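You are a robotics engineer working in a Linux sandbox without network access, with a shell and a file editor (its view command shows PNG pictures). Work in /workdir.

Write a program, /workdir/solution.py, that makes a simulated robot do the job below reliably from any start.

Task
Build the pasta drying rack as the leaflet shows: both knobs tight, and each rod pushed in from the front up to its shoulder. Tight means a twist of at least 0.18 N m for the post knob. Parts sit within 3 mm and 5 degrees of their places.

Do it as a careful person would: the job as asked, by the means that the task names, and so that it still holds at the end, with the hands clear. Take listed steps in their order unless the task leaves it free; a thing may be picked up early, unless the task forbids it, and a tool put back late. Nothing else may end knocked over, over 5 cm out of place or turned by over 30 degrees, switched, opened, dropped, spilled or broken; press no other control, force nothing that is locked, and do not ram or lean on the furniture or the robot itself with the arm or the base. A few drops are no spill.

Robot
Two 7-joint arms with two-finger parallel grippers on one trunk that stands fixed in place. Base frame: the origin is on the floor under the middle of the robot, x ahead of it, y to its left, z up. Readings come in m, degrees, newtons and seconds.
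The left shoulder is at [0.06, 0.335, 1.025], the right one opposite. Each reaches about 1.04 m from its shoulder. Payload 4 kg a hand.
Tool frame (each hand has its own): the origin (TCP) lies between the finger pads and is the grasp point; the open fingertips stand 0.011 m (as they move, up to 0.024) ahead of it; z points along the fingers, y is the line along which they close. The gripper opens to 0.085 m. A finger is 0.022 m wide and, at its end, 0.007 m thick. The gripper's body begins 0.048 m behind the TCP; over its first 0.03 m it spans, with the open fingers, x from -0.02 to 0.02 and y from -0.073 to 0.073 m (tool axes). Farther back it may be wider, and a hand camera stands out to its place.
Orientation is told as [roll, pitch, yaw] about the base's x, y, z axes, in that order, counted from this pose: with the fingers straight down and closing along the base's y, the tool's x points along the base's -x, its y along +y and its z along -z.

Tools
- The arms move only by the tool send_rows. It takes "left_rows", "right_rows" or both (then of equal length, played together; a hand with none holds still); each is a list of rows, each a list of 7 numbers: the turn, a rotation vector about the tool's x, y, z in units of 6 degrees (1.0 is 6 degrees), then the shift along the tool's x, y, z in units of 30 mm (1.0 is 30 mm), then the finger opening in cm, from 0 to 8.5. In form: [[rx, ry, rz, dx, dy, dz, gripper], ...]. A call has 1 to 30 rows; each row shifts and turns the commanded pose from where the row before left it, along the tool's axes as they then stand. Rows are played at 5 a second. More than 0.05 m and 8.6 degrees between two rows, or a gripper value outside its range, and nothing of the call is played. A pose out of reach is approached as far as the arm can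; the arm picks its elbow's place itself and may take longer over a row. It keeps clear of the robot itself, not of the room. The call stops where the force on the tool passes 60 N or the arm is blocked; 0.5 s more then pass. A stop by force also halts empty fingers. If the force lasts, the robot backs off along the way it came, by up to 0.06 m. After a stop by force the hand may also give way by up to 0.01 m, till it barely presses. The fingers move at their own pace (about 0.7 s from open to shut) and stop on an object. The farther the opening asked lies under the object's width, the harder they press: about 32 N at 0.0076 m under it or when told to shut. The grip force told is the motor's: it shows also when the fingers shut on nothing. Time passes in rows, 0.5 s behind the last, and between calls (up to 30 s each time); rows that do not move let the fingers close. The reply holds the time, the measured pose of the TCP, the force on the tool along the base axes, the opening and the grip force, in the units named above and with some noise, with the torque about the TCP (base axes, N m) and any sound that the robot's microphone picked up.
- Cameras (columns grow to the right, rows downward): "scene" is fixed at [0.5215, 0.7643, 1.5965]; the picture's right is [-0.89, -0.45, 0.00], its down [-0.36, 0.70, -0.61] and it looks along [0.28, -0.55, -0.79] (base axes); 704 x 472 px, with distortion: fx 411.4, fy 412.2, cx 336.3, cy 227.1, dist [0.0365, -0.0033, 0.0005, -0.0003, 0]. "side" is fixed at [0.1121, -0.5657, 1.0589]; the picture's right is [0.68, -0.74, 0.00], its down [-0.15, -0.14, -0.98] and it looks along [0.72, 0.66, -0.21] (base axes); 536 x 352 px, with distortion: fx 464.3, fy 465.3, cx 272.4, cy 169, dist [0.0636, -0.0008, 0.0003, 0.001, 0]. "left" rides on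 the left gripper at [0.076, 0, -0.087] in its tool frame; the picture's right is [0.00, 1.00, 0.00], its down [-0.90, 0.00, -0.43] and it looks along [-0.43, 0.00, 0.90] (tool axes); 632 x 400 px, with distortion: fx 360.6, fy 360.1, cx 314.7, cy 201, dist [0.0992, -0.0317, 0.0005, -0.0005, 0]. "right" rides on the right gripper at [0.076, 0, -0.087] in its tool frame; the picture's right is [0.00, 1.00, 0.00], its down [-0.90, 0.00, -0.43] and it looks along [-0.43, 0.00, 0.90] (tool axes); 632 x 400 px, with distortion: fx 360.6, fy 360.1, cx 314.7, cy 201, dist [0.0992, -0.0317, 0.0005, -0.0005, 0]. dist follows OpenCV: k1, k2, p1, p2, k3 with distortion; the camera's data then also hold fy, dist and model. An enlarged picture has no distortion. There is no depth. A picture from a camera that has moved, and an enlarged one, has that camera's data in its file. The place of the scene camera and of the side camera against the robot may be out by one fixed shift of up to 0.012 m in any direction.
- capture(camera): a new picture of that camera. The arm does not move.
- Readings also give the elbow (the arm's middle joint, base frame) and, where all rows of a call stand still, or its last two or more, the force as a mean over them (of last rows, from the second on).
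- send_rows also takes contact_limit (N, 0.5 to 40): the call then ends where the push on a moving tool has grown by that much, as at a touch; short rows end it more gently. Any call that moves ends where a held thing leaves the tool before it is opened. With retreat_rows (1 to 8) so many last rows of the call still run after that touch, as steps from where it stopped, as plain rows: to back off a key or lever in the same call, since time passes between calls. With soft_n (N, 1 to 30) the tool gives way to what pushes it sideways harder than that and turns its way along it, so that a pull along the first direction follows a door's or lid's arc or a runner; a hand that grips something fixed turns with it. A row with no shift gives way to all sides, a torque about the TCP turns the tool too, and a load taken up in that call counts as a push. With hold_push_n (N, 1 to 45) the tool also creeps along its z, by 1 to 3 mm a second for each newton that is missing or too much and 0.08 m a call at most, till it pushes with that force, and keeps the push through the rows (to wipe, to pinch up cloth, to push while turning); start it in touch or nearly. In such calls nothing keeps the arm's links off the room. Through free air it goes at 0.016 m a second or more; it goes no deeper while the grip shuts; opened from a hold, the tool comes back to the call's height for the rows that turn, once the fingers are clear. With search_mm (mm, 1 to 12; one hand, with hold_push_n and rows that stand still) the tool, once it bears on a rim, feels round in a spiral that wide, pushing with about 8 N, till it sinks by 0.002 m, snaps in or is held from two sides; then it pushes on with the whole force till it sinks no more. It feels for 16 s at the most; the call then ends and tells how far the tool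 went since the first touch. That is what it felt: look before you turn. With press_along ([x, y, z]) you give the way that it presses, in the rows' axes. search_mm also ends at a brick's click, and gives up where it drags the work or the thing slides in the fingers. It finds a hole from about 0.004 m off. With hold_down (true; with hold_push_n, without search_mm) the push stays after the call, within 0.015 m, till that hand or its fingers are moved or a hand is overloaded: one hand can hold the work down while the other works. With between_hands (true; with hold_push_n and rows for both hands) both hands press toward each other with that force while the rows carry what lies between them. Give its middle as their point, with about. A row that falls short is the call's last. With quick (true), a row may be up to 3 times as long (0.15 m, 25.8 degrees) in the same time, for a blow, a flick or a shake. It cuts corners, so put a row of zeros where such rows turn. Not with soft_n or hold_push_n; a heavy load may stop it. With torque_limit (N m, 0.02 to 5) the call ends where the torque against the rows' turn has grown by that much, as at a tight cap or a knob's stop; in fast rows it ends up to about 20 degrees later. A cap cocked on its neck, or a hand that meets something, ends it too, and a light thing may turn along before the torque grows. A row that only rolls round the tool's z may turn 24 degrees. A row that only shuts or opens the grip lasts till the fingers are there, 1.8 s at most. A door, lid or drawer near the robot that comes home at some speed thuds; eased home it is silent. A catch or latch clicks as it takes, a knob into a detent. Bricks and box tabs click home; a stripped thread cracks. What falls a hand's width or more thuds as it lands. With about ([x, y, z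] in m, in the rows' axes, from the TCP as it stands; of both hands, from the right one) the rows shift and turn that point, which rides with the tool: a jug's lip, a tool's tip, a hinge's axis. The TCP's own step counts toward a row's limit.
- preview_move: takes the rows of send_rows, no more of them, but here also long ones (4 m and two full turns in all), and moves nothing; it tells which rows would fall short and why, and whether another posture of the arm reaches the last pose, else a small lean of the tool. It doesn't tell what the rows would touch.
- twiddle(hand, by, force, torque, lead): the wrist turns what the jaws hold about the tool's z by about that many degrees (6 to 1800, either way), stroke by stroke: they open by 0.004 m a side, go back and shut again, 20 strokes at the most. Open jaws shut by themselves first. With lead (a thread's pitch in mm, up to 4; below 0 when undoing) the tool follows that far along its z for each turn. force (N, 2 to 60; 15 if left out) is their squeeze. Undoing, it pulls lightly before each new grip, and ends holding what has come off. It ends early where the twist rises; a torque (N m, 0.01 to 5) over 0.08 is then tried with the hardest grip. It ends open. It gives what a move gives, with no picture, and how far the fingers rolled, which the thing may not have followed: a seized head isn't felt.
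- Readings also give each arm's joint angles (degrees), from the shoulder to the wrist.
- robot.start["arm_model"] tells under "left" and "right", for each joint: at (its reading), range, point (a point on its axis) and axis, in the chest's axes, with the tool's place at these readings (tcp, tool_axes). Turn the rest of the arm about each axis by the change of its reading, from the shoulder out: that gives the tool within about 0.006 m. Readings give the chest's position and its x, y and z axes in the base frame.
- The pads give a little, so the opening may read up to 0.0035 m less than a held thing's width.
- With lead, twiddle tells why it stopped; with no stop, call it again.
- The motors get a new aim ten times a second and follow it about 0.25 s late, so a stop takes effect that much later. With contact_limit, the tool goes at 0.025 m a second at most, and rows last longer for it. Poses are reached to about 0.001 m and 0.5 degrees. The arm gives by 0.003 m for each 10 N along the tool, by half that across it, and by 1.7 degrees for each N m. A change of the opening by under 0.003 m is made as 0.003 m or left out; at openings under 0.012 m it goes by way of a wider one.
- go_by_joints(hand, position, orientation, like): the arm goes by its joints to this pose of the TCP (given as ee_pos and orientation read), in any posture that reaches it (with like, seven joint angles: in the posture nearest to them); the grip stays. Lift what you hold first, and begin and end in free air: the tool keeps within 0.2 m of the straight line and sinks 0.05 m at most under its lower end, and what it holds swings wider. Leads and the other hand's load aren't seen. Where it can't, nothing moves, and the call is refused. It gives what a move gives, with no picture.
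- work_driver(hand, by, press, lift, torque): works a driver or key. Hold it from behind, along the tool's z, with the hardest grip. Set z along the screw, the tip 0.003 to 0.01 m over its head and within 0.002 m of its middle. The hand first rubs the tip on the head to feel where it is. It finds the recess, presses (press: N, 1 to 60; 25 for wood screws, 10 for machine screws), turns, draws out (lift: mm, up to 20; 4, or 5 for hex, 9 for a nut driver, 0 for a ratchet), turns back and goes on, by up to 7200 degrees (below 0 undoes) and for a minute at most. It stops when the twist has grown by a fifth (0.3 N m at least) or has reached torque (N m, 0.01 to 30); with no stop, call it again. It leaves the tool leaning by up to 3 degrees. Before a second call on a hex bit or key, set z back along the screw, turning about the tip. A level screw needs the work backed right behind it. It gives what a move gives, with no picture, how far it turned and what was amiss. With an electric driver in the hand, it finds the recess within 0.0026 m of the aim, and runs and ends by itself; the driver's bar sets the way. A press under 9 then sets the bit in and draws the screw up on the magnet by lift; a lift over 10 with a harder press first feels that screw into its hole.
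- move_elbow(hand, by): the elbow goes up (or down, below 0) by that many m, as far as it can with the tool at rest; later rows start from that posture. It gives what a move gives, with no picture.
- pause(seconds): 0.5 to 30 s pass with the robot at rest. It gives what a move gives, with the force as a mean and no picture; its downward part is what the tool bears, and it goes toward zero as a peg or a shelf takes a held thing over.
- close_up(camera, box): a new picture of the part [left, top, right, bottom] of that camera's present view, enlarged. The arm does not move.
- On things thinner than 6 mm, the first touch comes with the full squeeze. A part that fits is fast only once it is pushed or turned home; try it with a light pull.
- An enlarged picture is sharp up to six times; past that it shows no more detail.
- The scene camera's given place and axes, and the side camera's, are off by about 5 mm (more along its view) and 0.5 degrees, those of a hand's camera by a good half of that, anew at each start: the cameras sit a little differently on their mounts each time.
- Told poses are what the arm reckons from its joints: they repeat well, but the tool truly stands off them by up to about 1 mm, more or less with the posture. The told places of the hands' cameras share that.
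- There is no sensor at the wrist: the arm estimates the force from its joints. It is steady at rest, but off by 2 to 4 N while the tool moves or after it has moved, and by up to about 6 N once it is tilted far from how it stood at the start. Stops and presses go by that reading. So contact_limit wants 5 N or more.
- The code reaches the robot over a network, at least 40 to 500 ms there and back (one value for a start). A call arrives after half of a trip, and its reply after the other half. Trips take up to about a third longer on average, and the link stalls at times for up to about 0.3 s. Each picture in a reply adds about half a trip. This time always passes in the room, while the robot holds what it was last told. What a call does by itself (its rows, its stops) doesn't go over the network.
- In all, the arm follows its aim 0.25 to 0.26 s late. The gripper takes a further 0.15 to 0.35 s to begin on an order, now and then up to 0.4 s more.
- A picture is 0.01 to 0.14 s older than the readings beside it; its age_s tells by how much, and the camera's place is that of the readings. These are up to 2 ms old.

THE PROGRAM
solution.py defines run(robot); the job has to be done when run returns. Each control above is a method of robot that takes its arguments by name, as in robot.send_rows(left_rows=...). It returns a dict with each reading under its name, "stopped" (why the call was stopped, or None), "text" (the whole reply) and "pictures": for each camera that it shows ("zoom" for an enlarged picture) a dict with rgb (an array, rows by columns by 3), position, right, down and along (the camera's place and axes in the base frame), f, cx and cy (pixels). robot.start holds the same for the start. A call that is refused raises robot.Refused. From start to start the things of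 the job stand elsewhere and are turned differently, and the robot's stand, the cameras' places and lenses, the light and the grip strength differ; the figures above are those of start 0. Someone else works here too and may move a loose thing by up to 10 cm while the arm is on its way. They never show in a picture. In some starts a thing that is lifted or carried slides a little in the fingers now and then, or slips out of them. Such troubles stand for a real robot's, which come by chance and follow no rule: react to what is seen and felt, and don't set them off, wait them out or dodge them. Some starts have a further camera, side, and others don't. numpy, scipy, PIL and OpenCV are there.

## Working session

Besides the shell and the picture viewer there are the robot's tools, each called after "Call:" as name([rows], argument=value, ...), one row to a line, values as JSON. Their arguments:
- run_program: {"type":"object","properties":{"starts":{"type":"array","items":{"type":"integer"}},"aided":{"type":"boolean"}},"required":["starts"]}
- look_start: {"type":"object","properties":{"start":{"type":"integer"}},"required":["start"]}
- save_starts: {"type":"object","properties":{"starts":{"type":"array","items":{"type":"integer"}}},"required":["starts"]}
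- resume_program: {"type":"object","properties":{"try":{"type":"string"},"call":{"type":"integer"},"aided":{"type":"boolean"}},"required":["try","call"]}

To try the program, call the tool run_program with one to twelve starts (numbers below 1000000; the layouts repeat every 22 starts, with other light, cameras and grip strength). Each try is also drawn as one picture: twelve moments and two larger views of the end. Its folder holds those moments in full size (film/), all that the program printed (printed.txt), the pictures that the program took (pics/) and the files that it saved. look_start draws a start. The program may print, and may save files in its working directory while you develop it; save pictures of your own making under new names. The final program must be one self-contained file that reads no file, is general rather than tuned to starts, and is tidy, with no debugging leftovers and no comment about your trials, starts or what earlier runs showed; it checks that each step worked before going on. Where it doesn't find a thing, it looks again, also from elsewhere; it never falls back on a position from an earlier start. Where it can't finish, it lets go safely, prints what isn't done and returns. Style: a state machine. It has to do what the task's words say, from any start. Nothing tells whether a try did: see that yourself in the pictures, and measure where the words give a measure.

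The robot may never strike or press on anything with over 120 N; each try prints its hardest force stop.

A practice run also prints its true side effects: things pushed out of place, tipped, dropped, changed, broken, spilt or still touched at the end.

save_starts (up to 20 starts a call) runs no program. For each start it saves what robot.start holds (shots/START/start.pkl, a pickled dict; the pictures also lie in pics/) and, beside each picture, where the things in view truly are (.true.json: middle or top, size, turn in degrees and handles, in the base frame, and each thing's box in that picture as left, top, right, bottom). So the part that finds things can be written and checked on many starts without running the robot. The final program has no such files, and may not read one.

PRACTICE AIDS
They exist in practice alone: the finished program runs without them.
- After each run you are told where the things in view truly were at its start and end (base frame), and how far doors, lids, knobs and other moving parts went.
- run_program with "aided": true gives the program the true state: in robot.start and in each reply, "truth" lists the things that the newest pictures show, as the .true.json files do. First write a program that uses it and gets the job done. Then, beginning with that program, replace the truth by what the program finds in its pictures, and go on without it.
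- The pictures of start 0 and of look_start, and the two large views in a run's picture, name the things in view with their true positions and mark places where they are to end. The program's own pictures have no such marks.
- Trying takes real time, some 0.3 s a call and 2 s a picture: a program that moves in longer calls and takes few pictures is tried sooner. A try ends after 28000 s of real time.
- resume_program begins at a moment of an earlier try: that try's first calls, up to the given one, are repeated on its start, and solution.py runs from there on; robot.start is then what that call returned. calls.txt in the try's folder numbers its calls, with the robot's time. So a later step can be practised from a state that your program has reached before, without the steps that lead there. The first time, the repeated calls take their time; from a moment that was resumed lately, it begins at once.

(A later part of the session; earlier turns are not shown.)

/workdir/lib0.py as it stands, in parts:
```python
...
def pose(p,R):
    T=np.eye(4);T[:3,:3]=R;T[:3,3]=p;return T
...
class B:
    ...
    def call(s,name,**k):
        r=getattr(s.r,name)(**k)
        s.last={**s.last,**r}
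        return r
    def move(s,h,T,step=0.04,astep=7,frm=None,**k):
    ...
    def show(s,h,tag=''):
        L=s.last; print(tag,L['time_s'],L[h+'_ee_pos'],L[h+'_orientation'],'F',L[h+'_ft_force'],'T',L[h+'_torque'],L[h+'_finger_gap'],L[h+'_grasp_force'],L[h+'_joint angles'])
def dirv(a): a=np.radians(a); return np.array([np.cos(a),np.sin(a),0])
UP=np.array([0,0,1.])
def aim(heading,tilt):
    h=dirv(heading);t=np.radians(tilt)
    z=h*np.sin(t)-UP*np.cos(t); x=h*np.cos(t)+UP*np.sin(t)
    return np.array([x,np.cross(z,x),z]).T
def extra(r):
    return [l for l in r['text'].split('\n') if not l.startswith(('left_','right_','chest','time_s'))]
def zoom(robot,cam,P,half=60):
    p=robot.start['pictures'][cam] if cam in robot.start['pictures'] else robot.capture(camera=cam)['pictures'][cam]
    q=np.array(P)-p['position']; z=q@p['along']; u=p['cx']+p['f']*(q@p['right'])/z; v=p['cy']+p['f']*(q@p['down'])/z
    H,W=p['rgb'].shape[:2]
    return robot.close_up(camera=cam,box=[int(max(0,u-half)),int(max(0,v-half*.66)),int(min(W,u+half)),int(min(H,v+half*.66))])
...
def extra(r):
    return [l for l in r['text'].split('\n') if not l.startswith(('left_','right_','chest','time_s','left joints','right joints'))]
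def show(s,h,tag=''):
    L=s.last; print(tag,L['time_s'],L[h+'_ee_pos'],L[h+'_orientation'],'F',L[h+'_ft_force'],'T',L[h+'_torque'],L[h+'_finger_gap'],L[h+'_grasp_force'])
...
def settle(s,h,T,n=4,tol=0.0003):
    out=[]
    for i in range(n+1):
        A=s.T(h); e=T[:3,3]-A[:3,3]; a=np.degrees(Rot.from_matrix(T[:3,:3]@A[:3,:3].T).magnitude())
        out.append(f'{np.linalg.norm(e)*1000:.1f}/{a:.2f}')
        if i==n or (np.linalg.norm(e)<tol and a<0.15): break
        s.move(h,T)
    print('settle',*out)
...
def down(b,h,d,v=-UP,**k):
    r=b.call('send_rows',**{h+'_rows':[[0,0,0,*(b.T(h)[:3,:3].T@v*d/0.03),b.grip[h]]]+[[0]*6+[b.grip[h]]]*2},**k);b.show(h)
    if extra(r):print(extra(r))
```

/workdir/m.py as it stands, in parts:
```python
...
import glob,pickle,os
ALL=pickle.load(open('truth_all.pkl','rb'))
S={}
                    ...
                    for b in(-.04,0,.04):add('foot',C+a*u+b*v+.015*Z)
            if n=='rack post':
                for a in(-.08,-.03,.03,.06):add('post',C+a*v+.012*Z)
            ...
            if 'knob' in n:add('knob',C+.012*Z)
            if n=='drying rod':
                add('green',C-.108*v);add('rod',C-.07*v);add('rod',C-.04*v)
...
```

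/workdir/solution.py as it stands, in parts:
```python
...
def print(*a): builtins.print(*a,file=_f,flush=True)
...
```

View /workdir/v/a.png

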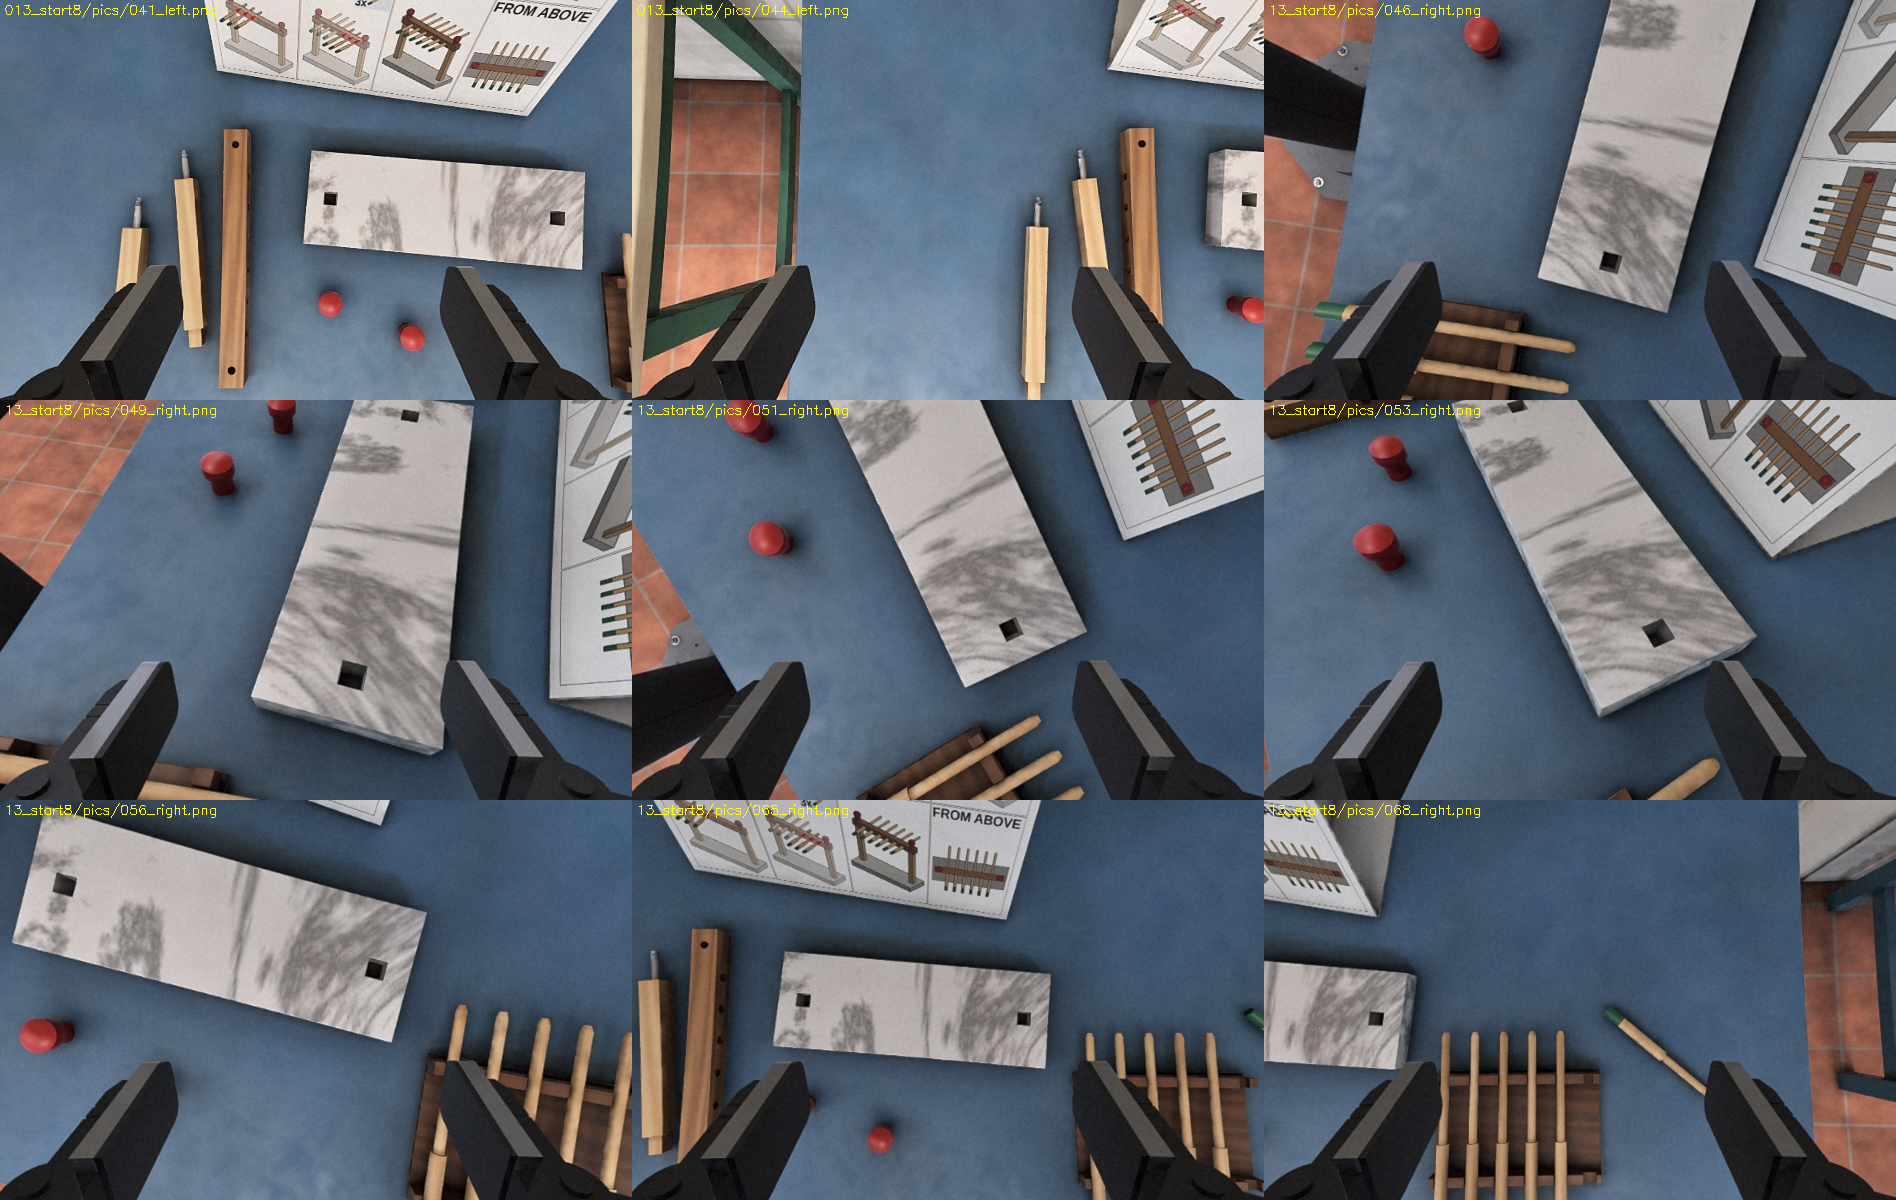

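```bash
cd /workdir && cat > map.py <<'E'
import pickle,numpy as np,cv2
t=pickle.load(open('truth_all.pkl','rb'))
S=250
def px(p): return (int((0.85-p[1])*S),int((1.3-p[0])*S))
ims=[]
for k in range(22):
    I=np.full((int(1.3*S),int(1.5*S),3),255,np.uint8)
    for sy in(.335,-.335):
        cv2.circle(I,px((.06,sy)),4,(0,0,0),-1); cv2.circle(I,px((.06,sy)),int(.645*S),(220,220,220),1)
    for o in t[k]:
        n=o['name'];c=np.array(o['centre'][:2]);a=np.radians(o['yaw']);u=np.array([np.cos(a),np.sin(a)]);v=np.array([-u[1],u[0]])
        sx,sy=o['size'][:2]
        if 'rack post' in n: sy=.251
        col={'pasta rack foot':(128,128,128),'rack post':(0,180,220),'cross beam':(0,90,160),'drying rod':(0,160,0),'post knob':(0,0,255),'rod rest':(60,60,90)}.get(n,(200,0,200))
        P=np.array([px(c+u*sx/2*i+v*sy/2*j) for i,j in((1,1),(1,-1),(-1,-1),(-1,1))])
        cv2.polylines(I,[P],True,col,1)
        if n=='drying rod': cv2.circle(I,px(c-v*.11),3,(0,160,0),-1)
        if 'foot' in n:
            d=[min(np.hypot(*(c+s*u*.14-(.06,y))) for y in(.335,-.335)) for s in(1,-1)]
            cv2.putText(I,f"{k}: yaw {o['yaw']:.0f} d {d[0]:.2f} {d[1]:.2f}",(5,15),0,.5,(0,0,0))
    cv2.rectangle(I,(0,0),I.shape[1::-1],(0,0,0));ims.append(I)
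ims+= [ims[0]*0]*3
cv2.imwrite('v/a.png',np.vstack([np.hstack(ims[i:i+5]) for i in range(0,25,5)]))
print({o['name'] for k in t for o in t[k]})
E
python3 map.py; cat runs/008_start8/solution.py | sed -n '/^def run/,$p'; cat runs/009_start8/solution.py | sed -n '/^def run/,$p'; tail -32 runs/008_start8/calls.txt | cut -c1-130; tail -22 runs/009_start8/calls.txt | cut -c1-130; cat runs/009_start8/log.txt | cut -c1-200
```

```text
{'post knob', 'cross beam', 'drying rod', 'pasta rack foot', 'rod rest', 'rack post', 'leaflet'}
def run(robot):
    b=B(robot);L='left';b.grip[L]=5;Rr='right'
    C=np.array([0.6697,-0.011,0.77])
    g=np.array([0.612,0.251,0.754]);R=aim(0,40);off=-0.014*R[:,2]
    b.move(L,pose(g+off+0.1*UP,R)); b.move(L,pose(g+off,R),step=0.01); b.settle(L,pose(g+off,R),1)
    b.g(L,0);b.show(L,'shut');robot.capture(camera=L)
    b.move(L,pose(g+off+0.29*UP,R));b.show(L)
    R2=aim(-95.1,40);top=C+UP*(0.229+0.014)-0.014*R2[:,2]
    b.move(L,pose(top+UP*0.03,R2));b.move(L,pose(top+UP*0.004,R2),step=0.01);b.settle(L,pose(top+UP*0.004,R2),2);b.show(L);print(top,b.last['left_joint angles'])
    tr(zoom(robot,'side',top,100),'');robot.capture(camera=L)
    for d in (4,3,3,10,10,10,3,3): down(b,L,d/1000)
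    b.g(L,6);tr(zoom(robot,'side',top,100),'')
    b.move(L,pose(top+UP*0.05,R2))
    b.move(L,pose([0.53,0.2,1.0],aim(-60,0)))
    g=np.array([0.549,0.13,0.74]);R=aim(-60,0);b.grip[L]=5
    b.move(L,pose(g+0.1*UP,R)); b.move(L,pose(g+0.038*UP,R),step=0.01); b.settle(L,pose(g+0.038*UP,R),1)
    b.g(L,0);b.show(L,'shut');robot.capture(camera=L);zoom(robot,'side',g,45)
    b.move(L,pose(g+0.32*UP,R));b.show(L)
    s=C+0.14*dirv(85.1)+UP*0.229
    b.move(L,pose(s+0.05*UP,R));b.move(L,pose(s+0.041*UP,R));b.settle(L,pose(s+0.041*UP,R),2);b.show(L);print(s,b.last['left_joint angles'])
    tr(zoom(robot,'side',s,45),'knob')
    for d in (3,2,2,2): down(b,L,d/1000)
    tr(zoom(robot,'side',s,45),'knob')
    for i in range(4):
        r=b.call('twiddle',hand=L,by=1800,force=15,torque=0.25,lead=1.25);b.show(L,'tw');print(extra(r),r['stopped'])
        tr(zoom(robot,'side',s,45),'knob')
def run(robot):
    b=B(robot);L='left';b.grip[L]=5
    T=b.T(L);T[2,3]+=0.02;b.move(L,T);b.move(L,pose([0.6,0.2,1.08],T[:3,:3]));b.move(L,pose([0.5,0.45,1.1],T[:3,:3]))
    L='right'
    C=np.array([0.6697,-0.011,0.77])
    b.move(L,pose([0.5,-0.1,1.0],aim(-60,0)))
    g=np.array([0.51,0.029,0.74]);R=aim(30,0);b.grip[L]=5
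    b.move(L,pose(g+0.1*UP,R)); b.move(L,pose(g+0.038*UP,R),step=0.01); b.settle(L,pose(g+0.038*UP,R),1)
    b.g(L,0);b.show(L,'shut');robot.capture(camera=L)
    b.move(L,pose(g+0.32*UP,R));b.show(L)
    s=C-0.14*dirv(85.1)+UP*0.229
    b.move(L,pose(s+0.05*UP,R));b.move(L,pose(s+0.041*UP,R));b.settle(L,pose(s+0.041*UP,R),1);b.show(L);print(s,b.last['right_joint angles'])
    for d in (3,4,2): down(b,L,d/1000)
    for i in range(4):
        r=b.call('twiddle',hand=L,by=1800,force=15,torque=0.25,lead=1.25);b.show(L,'tw');print(extra(r),r['stopped'])
        if r['stopped']:break
    T=b.T(L);T[2,3]+=0.03;b.move(L,T)
    b.call('go_by_joints',hand=L,position=[0.47,-0.27,1.08],orientation=[0,0,180],like=[0,25,0,80,0,80,0]);print(b.last['right_joint angles'])
    for y,k in ((-0.234,0.1),(-0.27,0.02)):
        g=np.array([0.524-0.07,y,0.764]);R=aim(0,45);off=-0.014*R[:,2];b.grip[L]=2.6
        b.move(L,pose(g+off+0.2*UP,R));b.move(L,pose(g+off+0.05*UP,R)); b.move(L,pose(g+off+0.003*UP,R),step=0.01,contact_limit=8);b.show(L)
        b.g(L,0);b.show(L,'shut');robot.capture(camera=L);zoom(robot,'side',g,60)
        rel=b.T(L)[:3,3]-g
        b.move(L,pose(g+off+0.21*UP,R));b.show(L)
        hole=np.array([0.67,-0.0115,0.974])+k*dirv(85.1)-0.015*dirv(-4.9);n=dirv(-4.9);R2=aim(-4.9,45)
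        p=hole-n*0.185+rel
        b.move(L,pose(p-n*0.004,R2));b.settle(L,pose(p-n*0.004,R2),1)
        tr(zoom(robot,'side',hole,45),'rod');robot.capture(camera=L)
        for d in (8,5,10,20,20,20,20,20,5,3,3,3,3,3,3,3): down(b,L,d/1000,n)
        tr(zoom(robot,'side',hole,60),'')
        b.g(L,3);tr(robot.capture(camera='scene'),'rod');robot.capture(camera=L)
        T=b.T(L);T[2,3]+=0.04;T[0,3]-=0.04;b.move(L,T)
        b.move(L,pose([0.45,-0.2,1.02],R))
84 126.7 s send_rows
85 128.8 s send_rows
86 129.7 s send_rows
87 131.4 s send_rows
88 131.6 s capture
89 131.8 s capture
90 132.0 s close_up
91 134.6 s send_rows
92 136.4 s send_rows
93 137.3 s send_rows
94 138.2 s send_rows
95 139.1 s send_rows
96 139.2 s capture
97 139.4 s close_up
98 140.8 s send_rows
99 142.0 s send_rows
100 143.3 s send_rows
101 144.5 s send_rows
102 144.7 s capture
103 144.9 s close_up
104 210.1 s twiddle
105 210.2 s capture
106 210.5 s close_up
107 270.1 s twiddle
108 270.3 s capture
109 270.5 s close_up
110 324.0 s twiddle
111 324.2 s capture
112 324.5 s close_up
113 336.8 s twiddle
114 336.9 s capture
115 337.2 s close_up
185 615.6 s send_rows
186 616.9 s send_rows
187 618.1 s send_rows
188 619.4 s send_rows
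189 620.6 s send_rows
190 621.9 s send_rows
191 623.2 s send_rows
192 624.4 s send_rows
193 625.7 s send_rows
194 627.0 s send_rows
195 628.2 s send_rows
196 629.5 s send_rows
197 630.7 s send_rows
198 632.0 s send_rows
199 633.2 s send_rows
200 633.4 s capture
201 633.6 s close_up
202 635.0 s send_rows
203 635.1 s capture
204 635.3 s capture
205 636.5 s send_rows
206 638.9 s send_rows
settle 1.1/0.22 1.2/0.14
shut 355.1 [0.5096, 0.0295, 0.7789] [0.0, -0.1, -150.1] F [0.1, -1.2, -0.1] T [0.21, -0.15, -0.01] 0.0291 25.2
 358.4 [0.5099, 0.0287, 1.0594] [0.0, 0.1, -149.6] F [-1.0, -0.8, -2.2] T [0.13, -0.45, -0.02] 0.0291 24.6
settle 0.8/0.58 1.4/0.51
 362.8 [0.6583, -0.1502, 1.0413] [-0.1, -0.5, -150.0] F [-1.5, 0.0, 0.2] T [0.0, -0.48, -0.11] 0.0291 24.9
[ 0.65774163 -0.15048834  0.999     ] [16.5, 48.9, -0.4, 32.1, 0.4, 99.5, 13.3]
 364.0 [0.6587, -0.1503, 1.0375] [-0.1, -0.5, -150.0] F [-1.9, 0.6, -0.3] T [-0.11, -0.56, 0.12] 0.0291 24.8
 365.3 [0.6583, -0.1503, 1.0343] [-0.1, -0.5, -150.0] F [-0.6, -1.8, 2.1] T [0.22, -0.31, 0.21] 0.0291 24.7
 366.5 [0.6582, -0.1504, 1.0343] [-0.1, -0.4, -150.0] F [-0.9, -1.8, 5.4] T [0.19, -0.29, 0.2] 0.0291 24.5
tw 429.8 [0.6579, -0.1501, 1.032] [0.4, -0.5, 30.7] F [0.7, -1.7, -0.6] T [0.19, -0.14, 0.01] 0.0439 0.0
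['fingers rolled: 900.0', 'strokes: 6'] None
tw 489.7 [0.6567, -0.15, 1.0304] [-0.5, -0.2, 30.9] F [-0.8, -1.7, 0.6] T [0.27, -0.19, -0.02] 0.0432 0.0
['fingers rolled: 720.0', 'strokes: 5'] None
tw 552.6 [0.6572, -0.1498, 1.0285] [1.1, 0.9, -160.6] F [1.1, -0.2, 0.1] T [0.05, -0.11, 0.12] 0.0439 0.1
['fingers rolled: 541.0', 'strokes: 6', 'stopped: the twist at the wrist rose to the torque asked for'] the twist at the wrist rose to the torque asked for
[4.6, 14.4, -4.5, 83.5, 1.0, 82.2, -9.1]
 562.7 [0.4448, -0.2341, 0.9446] [0.1, 45.0, 179.8] F [1.9, 1.1, 0.6] T [0.08, 0.03, -0.24] 0.026 0.1
shut 564.2 [0.4441, -0.2333, 0.9444] [0.1, 45.0, 179.9] F [0.6, 1.3, 0.8] T [0.07, -0.07, -0.3] 0.0 20.1
 566.2 [0.4441, -0.2342, 0.9843] [0.1, 45.0, -179.7] F [0.9, 0.3, -1.3] T [0.12, -0.24, -0.2] 0.0 20.3
settle 1.0/0.25 1.0/0.47
 571.9 [0.4738, 0.1059, 1.1551] [-0.6, 45.2, 174.5] F [1.6, 2.1, 1.0] T [-0.08, 0.14, -0.39] 0.0 20.0
 573.1 [0.4787, 0.1049, 1.1555] [-0.6, 45.2, 174.5] F [0.4, 0.7, -0.2] T [0.04, -0.18, -0.24] 0.0 20.2
 574.4 [0.4885, 0.1038, 1.155] [-0.4, 45.2, 174.5] F [1.1, 0.0, 0.4] T [0.12, 0.0, -0.19] 0.0 20.1
 575.6 [0.509, 0.1023, 1.155] [-0.4, 45.2, 174.5] F [0.7, 0.7, 1.2] T [0.21, 0.15, -0.15] 0.0 19.6
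 576.9 [0.5288, 0.1005, 1.1552] [-0.4, 45.2, 174.5] F [0.7, -0.6, -0.1] T [0.3, -0.15, -0.16] 0.0 20.0
 578.1 [0.5485, 0.0986, 1.1551] [-0.4, 45.2, 174.5] F [0.5, 1.2, -0.1] T [0.02, -0.33, -0.34] 0.0 19.7
 579.4 [0.5687, 0.0972, 1.1555] [-0.5, 45.2, 174.5] F [-0.2, -0.1, 1.5] T [0.18, -0.2, -0.32] 0.0 20.1
 580.6 [0.5884, 0.0954, 1.1555] [-0.4, 45.2, 174.5] F [1.8, 1.3, 0.8] T [0.0, 0.04, -0.49] 0.0 19.8
 581.9 [0.5932, 0.0947, 1.155] [-0.4, 45.2, 174.5] F [0.3, -0.4, 0.7] T [-0.01, -0.12, -0.24] 0.0 20.4
 583.2 [0.5961, 0.0948, 1.1549] [-0.4, 45.2, 174.5] F [-0.3, 2.0, -0.4] T [-0.21, -0.22, -0.36] 0.0 20.6
 584.5 [0.5992, 0.0949, 1.1551] [-0.4, 45.2, 174.5] F [0.7, 0.8, -0.3] T [-0.05, -0.14, -0.26] 0.0 20.7
 585.7 [0.6023, 0.0942, 1.1555] [-0.4, 45.2, 174.5] F [0.8, 1.7, -0.5] T [0.0, -0.12, -0.32] 0.0 20.8
 586.9 [0.6054, 0.0946, 1.1552] [-0.4, 45.2, 174.5] F [0.5, 1.1, 0.3] T [0.1, -0.1, -0.29] 0.0 20.3
 588.2 [0.6078, 0.0938, 1.1555] [-0.4, 45.2, 174.5] F [0.8, 0.5, 0.2] T [0.21, -0.19, -0.08] 0.0 19.7
 589.5 [0.6113, 0.0938, 1.1554] [-0.4, 45.2, 174.5] F [0.7, 0.2, 1.4] T [0.14, -0.11, -0.13] 0.0 19.9
 590.7 [0.6139, 0.0939, 1.1556] [-0.4, 45.2, 174.5] F [2.1, 0.0, -0.6] T [0.24, -0.04, -0.16] 0.0 20.2
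    rack post [0.682, 0.129, 0.874] -99.0 0 {}
    rack post [0.657, -0.15, 0.874] -98.0 0 {}
    cross beam [0.669, -0.011, 0.974] -95.0 0 {}
    post knob [0.682, 0.128, 1.005] -133.0 0 {}
    post knob [0.657, -0.15, 1.005] -7.0 0 {}
    leaflet [0.921, 0.059, 0.873] -99.0 0 {}
 601.0 [0.4453, -0.2693, 0.9598] [-0.2, 44.6, 179.9] F [1.0, 1.2, 0.4] T [-0.08, -0.17, -0.14] 0.026 0.1
shut 602.5 [0.445, -0.2696, 0.9597] [-0.2, 44.7, 179.9] F [1.3, 1.2, 0.1] T [-0.09, -0.15, -0.15] 0.0 19.8
 604.2 [0.4436, -0.2699, 0.9843] [0.3, 45.1, 180.0] F [1.6, 2.6, -0.1] T [-0.02, -0.04, -0.44] 0.0 20.2
settle 1.0/0.14 0.5/0.14
 614.4 [0.4671, 0.0256, 1.1699] [-0.1, 45.1, 175.1] F [0.9, 1.8, -0.6] T [0.05, -0.1, -0.41] 0.0 20.4
 615.6 [0.4721, 0.025, 1.1701] [-0.1, 45.1, 175.1] F [0.2, 0.5, -0.4] T [0.16, -0.18, -0.32] 0.0 20.6
 616.9 [0.4822, 0.0242, 1.1694] [-0.1, 45.1, 175.1] F [1.0, 1.5, 0.5] T [-0.04, -0.03, -0.52] 0.0 20.3
 618.1 [0.5022, 0.0231, 1.1693] [-0.1, 45.1, 175.1] F [0.8, 0.9, 1.0] T [0.07, 0.03, -0.26] 0.0 20.2
 619.4 [0.5222, 0.0206, 1.1701] [-0.1, 45.1, 175.1] F [0.5, 0.0, 1.6] T [0.17, -0.03, -0.26] 0.0 19.5
 620.6 [0.5418, 0.0195, 1.1696] [-0.2, 45.1, 175.0] F [1.9, 1.3, 0.4] T [0.0, -0.11, -0.26] 0.0 20.3
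 621.9 [0.5621, 0.0178, 1.1697] [-0.1, 45.1, 175.1] F [1.3, 0.6, 0.8] T [0.1, -0.1, -0.21] 0.0 19.9
 623.2 [0.5817, 0.0158, 1.1693] [-0.2, 45.1, 175.0] F [1.1, 2.3, 0.6] T [-0.18, 0.0, -0.44] 0.0 20.3
 624.4 [0.5873, 0.0156, 1.1687] [-0.1, 45.1, 175.1] F [0.1, 0.9, 0.3] T [0.06, -0.02, -0.32] 0.0 19.9
 625.7 [0.5893, 0.0153, 1.1688] [-0.1, 45.1, 175.1] F [1.3, 1.3, -0.5] T [-0.01, -0.12, -0.39] 0.0 19.8
 627.0 [0.5928, 0.0149, 1.1692] [-0.1, 45.1, 175.1] F [1.1, 1.0, -0.7] T [0.05, -0.24, -0.24] 0.0 19.9
 628.2 [0.5957, 0.0151, 1.1694] [-0.1, 45.1, 175.1] F [0.0, 1.1, -1.5] T [0.05, -0.32, -0.32] 0.0 20.1
 629.5 [0.5988, 0.0147, 1.1687] [-0.1, 45.1, 175.1] F [0.8, 1.3, 0.0] T [0.02, -0.24, -0.27] 0.0 19.4
 630.7 [0.6014, 0.0143, 1.1691] [-0.1, 45.1, 175.1] F [0.5, -0.3, 0.5] T [0.18, -0.14, -0.23] 0.0 19.9
 632.0 [0.6045, 0.0143, 1.1694] [-0.1, 45.1, 175.1] F [1.0, 1.3, 0.8] T [-0.03, 0.04, -0.4] 0.0 20.2
 633.2 [0.6075, 0.0146, 1.169] [-0.1, 45.1, 175.1] F [0.1, 0.5, -0.7] T [0.03, -0.21, -0.23] 0.0 20.4
    rack post [0.682, 0.129, 0.874] -99.0 0 {}
    rack post [0.657, -0.15, 0.874] -98.0 0 {}
    cross beam [0.669, -0.011, 0.974] -95.0 0 {}
    post knob [0.682, 0.128, 1.005] -133.0 0 {}
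    post knob [0.657, -0.15, 1.005] -7.0 0 {}
```

View /workdir/v/a.png

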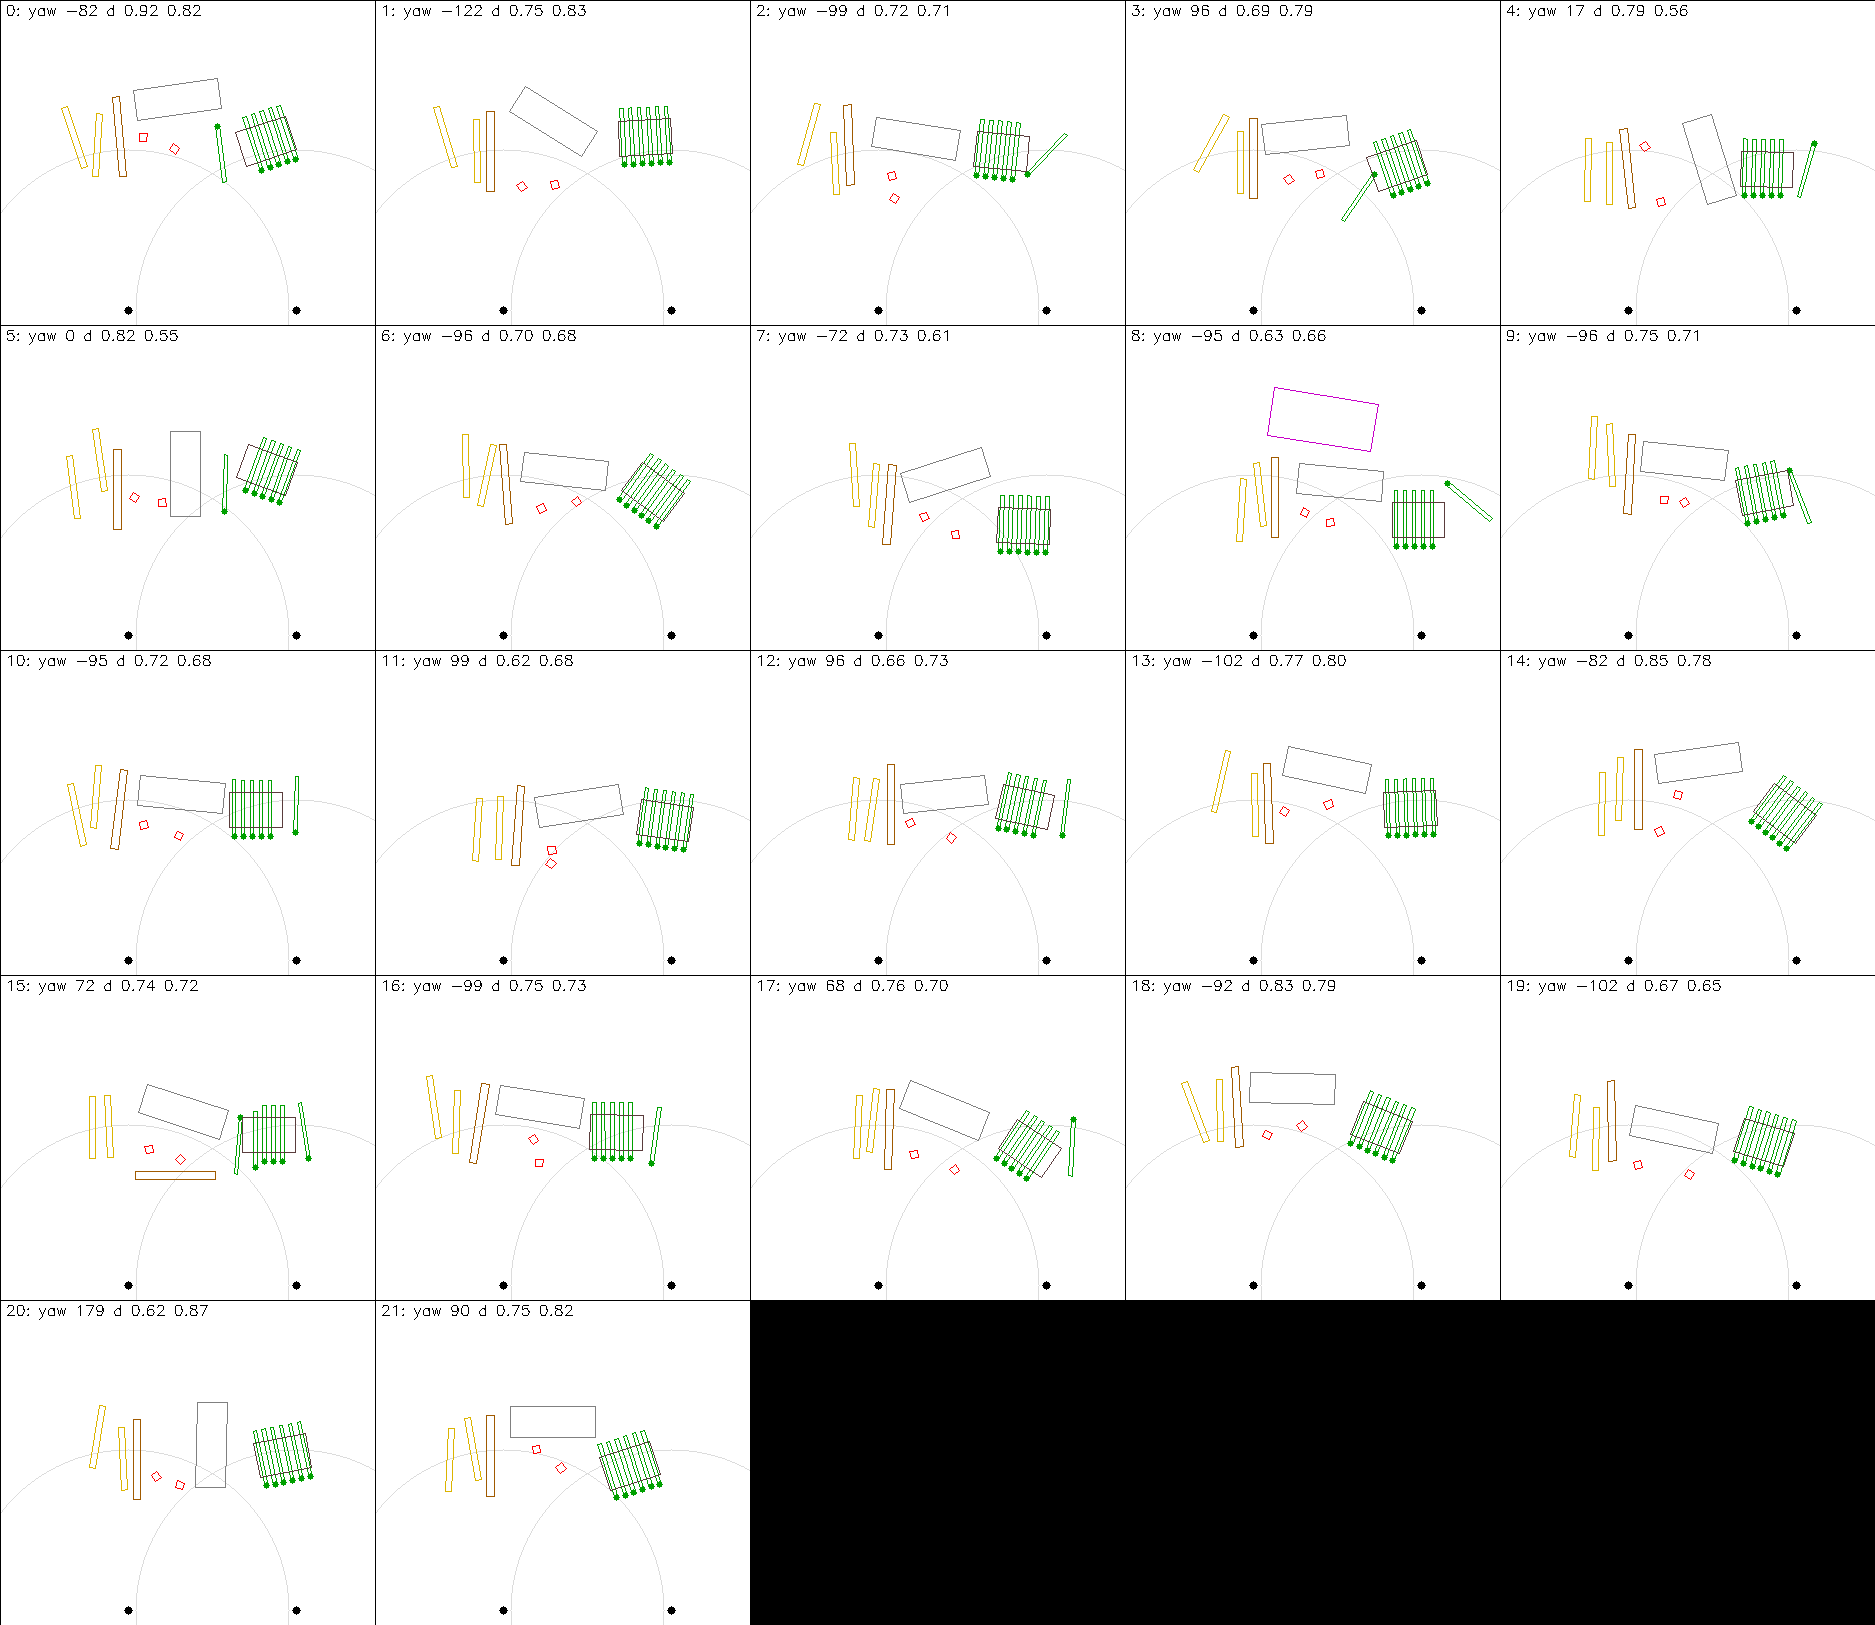

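```bash
cd /workdir && cp lib0.py solution.py && cat >> solution.py <<'E'
def run(robot):
    b=B(robot);L='left';b.grip[L]=5
    T=b.T(L);T[2,3]+=0.02;b.move(L,T);b.move(L,pose([0.6,0.2,1.08],T[:3,:3]));b.move(L,pose([0.5,0.55,1.1],T[:3,:3]))
    L='right'
    C=np.array([0.6697,-0.011,0.77])
    b.call('go_by_joints',hand=L,position=[0.47,-0.3,1.08],orientation=[0,0,180],like=[0,25,0,80,0,80,0])
    g=np.array([0.51,0.029,0.74]);R=aim(55,50);b.grip[L]=5;off=0.026*UP-0.008*R[:,2]
    b.move(L,pose(g+off+0.1*UP,R)); b.move(L,pose(g+off,R),step=0.01); b.settle(L,pose(g+off,R),1)
    b.g(L,0);b.show(L,'shut');robot.capture(camera=L)
    b.move(L,pose(g+0.32*UP,R));b.show(L)
    s=C-0.14*dirv(85.1)+UP*0.229
    R=aim(55,50);off=0.026*UP-0.008*R[:,2]
    b.move(L,pose(s+off+0.02*UP,R));b.move(L,pose(s+off+0.003*UP,R));b.settle(L,pose(s+off+0.003*UP,R),1);b.show(L);print(s,b.last['right_joint angles'])
    robot.capture(camera=L)
    for d in (3,3,2): down(b,L,d/1000)
    def look():
        r=zoom(robot,'side',s,45)
        print('    ',[(t['name'],t['centre'],t['yaw'],t['tilt']) for t in r['truth'] if 'post' in t['name'] and t['centre'][1]<0])
    look()
    ax=R.T@UP
    for i in range(32):
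        n=10
        r=b.call('send_rows',right_rows=[[*(-ax*8/6),*(-ax*0.00125*8/360/0.03),0]]*n,about=[0,0,0.008],torque_limit=0.3);b.show(L,f'{i} cw');print(extra(r))
        if r['stopped'] or i%5==0: look()
        b.g(L,4.2)
        hd=np.degrees(np.arctan2(b.T(L)[1,2],b.T(L)[0,2]))
        r=b.call('send_rows',right_rows=[[*(ax*(55-hd)/n/6),0,0,0,4.2]]*n,about=[0,0,0.008]);b.show(L,'  back')
        b.g(L,0);b.show(L,'  shut')
    b.g(L,5);look()
E
```

```text
(no output)
```

Call:
resume_program(try="008_start8", call=113, aided=true)

```text
start 8: the program ran to its end; ended at 686 s after 170 calls; force stops 0; side effects: none; picture: runs/015_start8/film.png
truly, at the start (base frame, m): pasta rack foot middle [0.67, -0.011, 0.755], turned -95.0 degrees; rack post middle [0.622, 0.309, 0.752], turned -84.0 degrees; rack post middle [0.559, 0.384, 0.752], turned -93.0 degrees; cross beam middle [0.612, 0.251, 0.754], turned 0.0 degrees; drying rod middle [0.524, -0.234, 0.764], turned -90.0 degrees; drying rod middle [0.525, -0.27, 0.764], turned -90.0 degrees; drying rod middle [0.525, -0.306, 0.764], turned -90.0 degrees; drying rod middle [0.525, -0.342, 0.764], turned -90.0 degrees; drying rod middle [0.525, -0.378, 0.764], turned -90.0 degrees; drying rod middle [0.594, -0.526, 0.747], turned 140.0 degrees; post knob middle [0.549, 0.13, 0.757], turned -117.0 degrees; post knob middle [0.51, 0.029, 0.757], turned 5.0 degrees; rod rest middle [0.52, -0.323, 0.752], turned -90.0 degrees; leaflet middle [0.921, 0.059, 0.873], turned -99.0 degrees
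truly, at the end (base frame, m): pasta rack foot middle [0.67, -0.011, 0.755], turned -95.0 degrees; rack post middle [0.682, 0.129, 0.873], turned -98.0 degrees; rack post middle [0.658, -0.15, 0.874], turned -98.0 degrees; cross beam middle [0.67, -0.011, 0.974], turned -95.0 degrees; drying rod middle [0.524, -0.234, 0.764], turned -90.0 degrees; drying rod middle [0.525, -0.27, 0.764], turned -90.0 degrees; drying rod middle [0.525, -0.306, 0.764], turned -90.0 degrees; drying rod middle [0.525, -0.342, 0.764], turned -90.0 degrees; drying rod middle [0.525, -0.378, 0.764], turned -90.0 degrees; drying rod middle [0.594, -0.526, 0.747], turned 140.0 degrees; post knob middle [0.682, 0.129, 1.005], turned -133.0 degrees; post knob middle [0.658, -0.15, 1.006], turned 43.0 degrees; rod rest middle [0.52, -0.323, 0.752], turned -90.0 degrees; leaflet middle [0.921, 0.059, 0.873], turned -99.0 degrees
```

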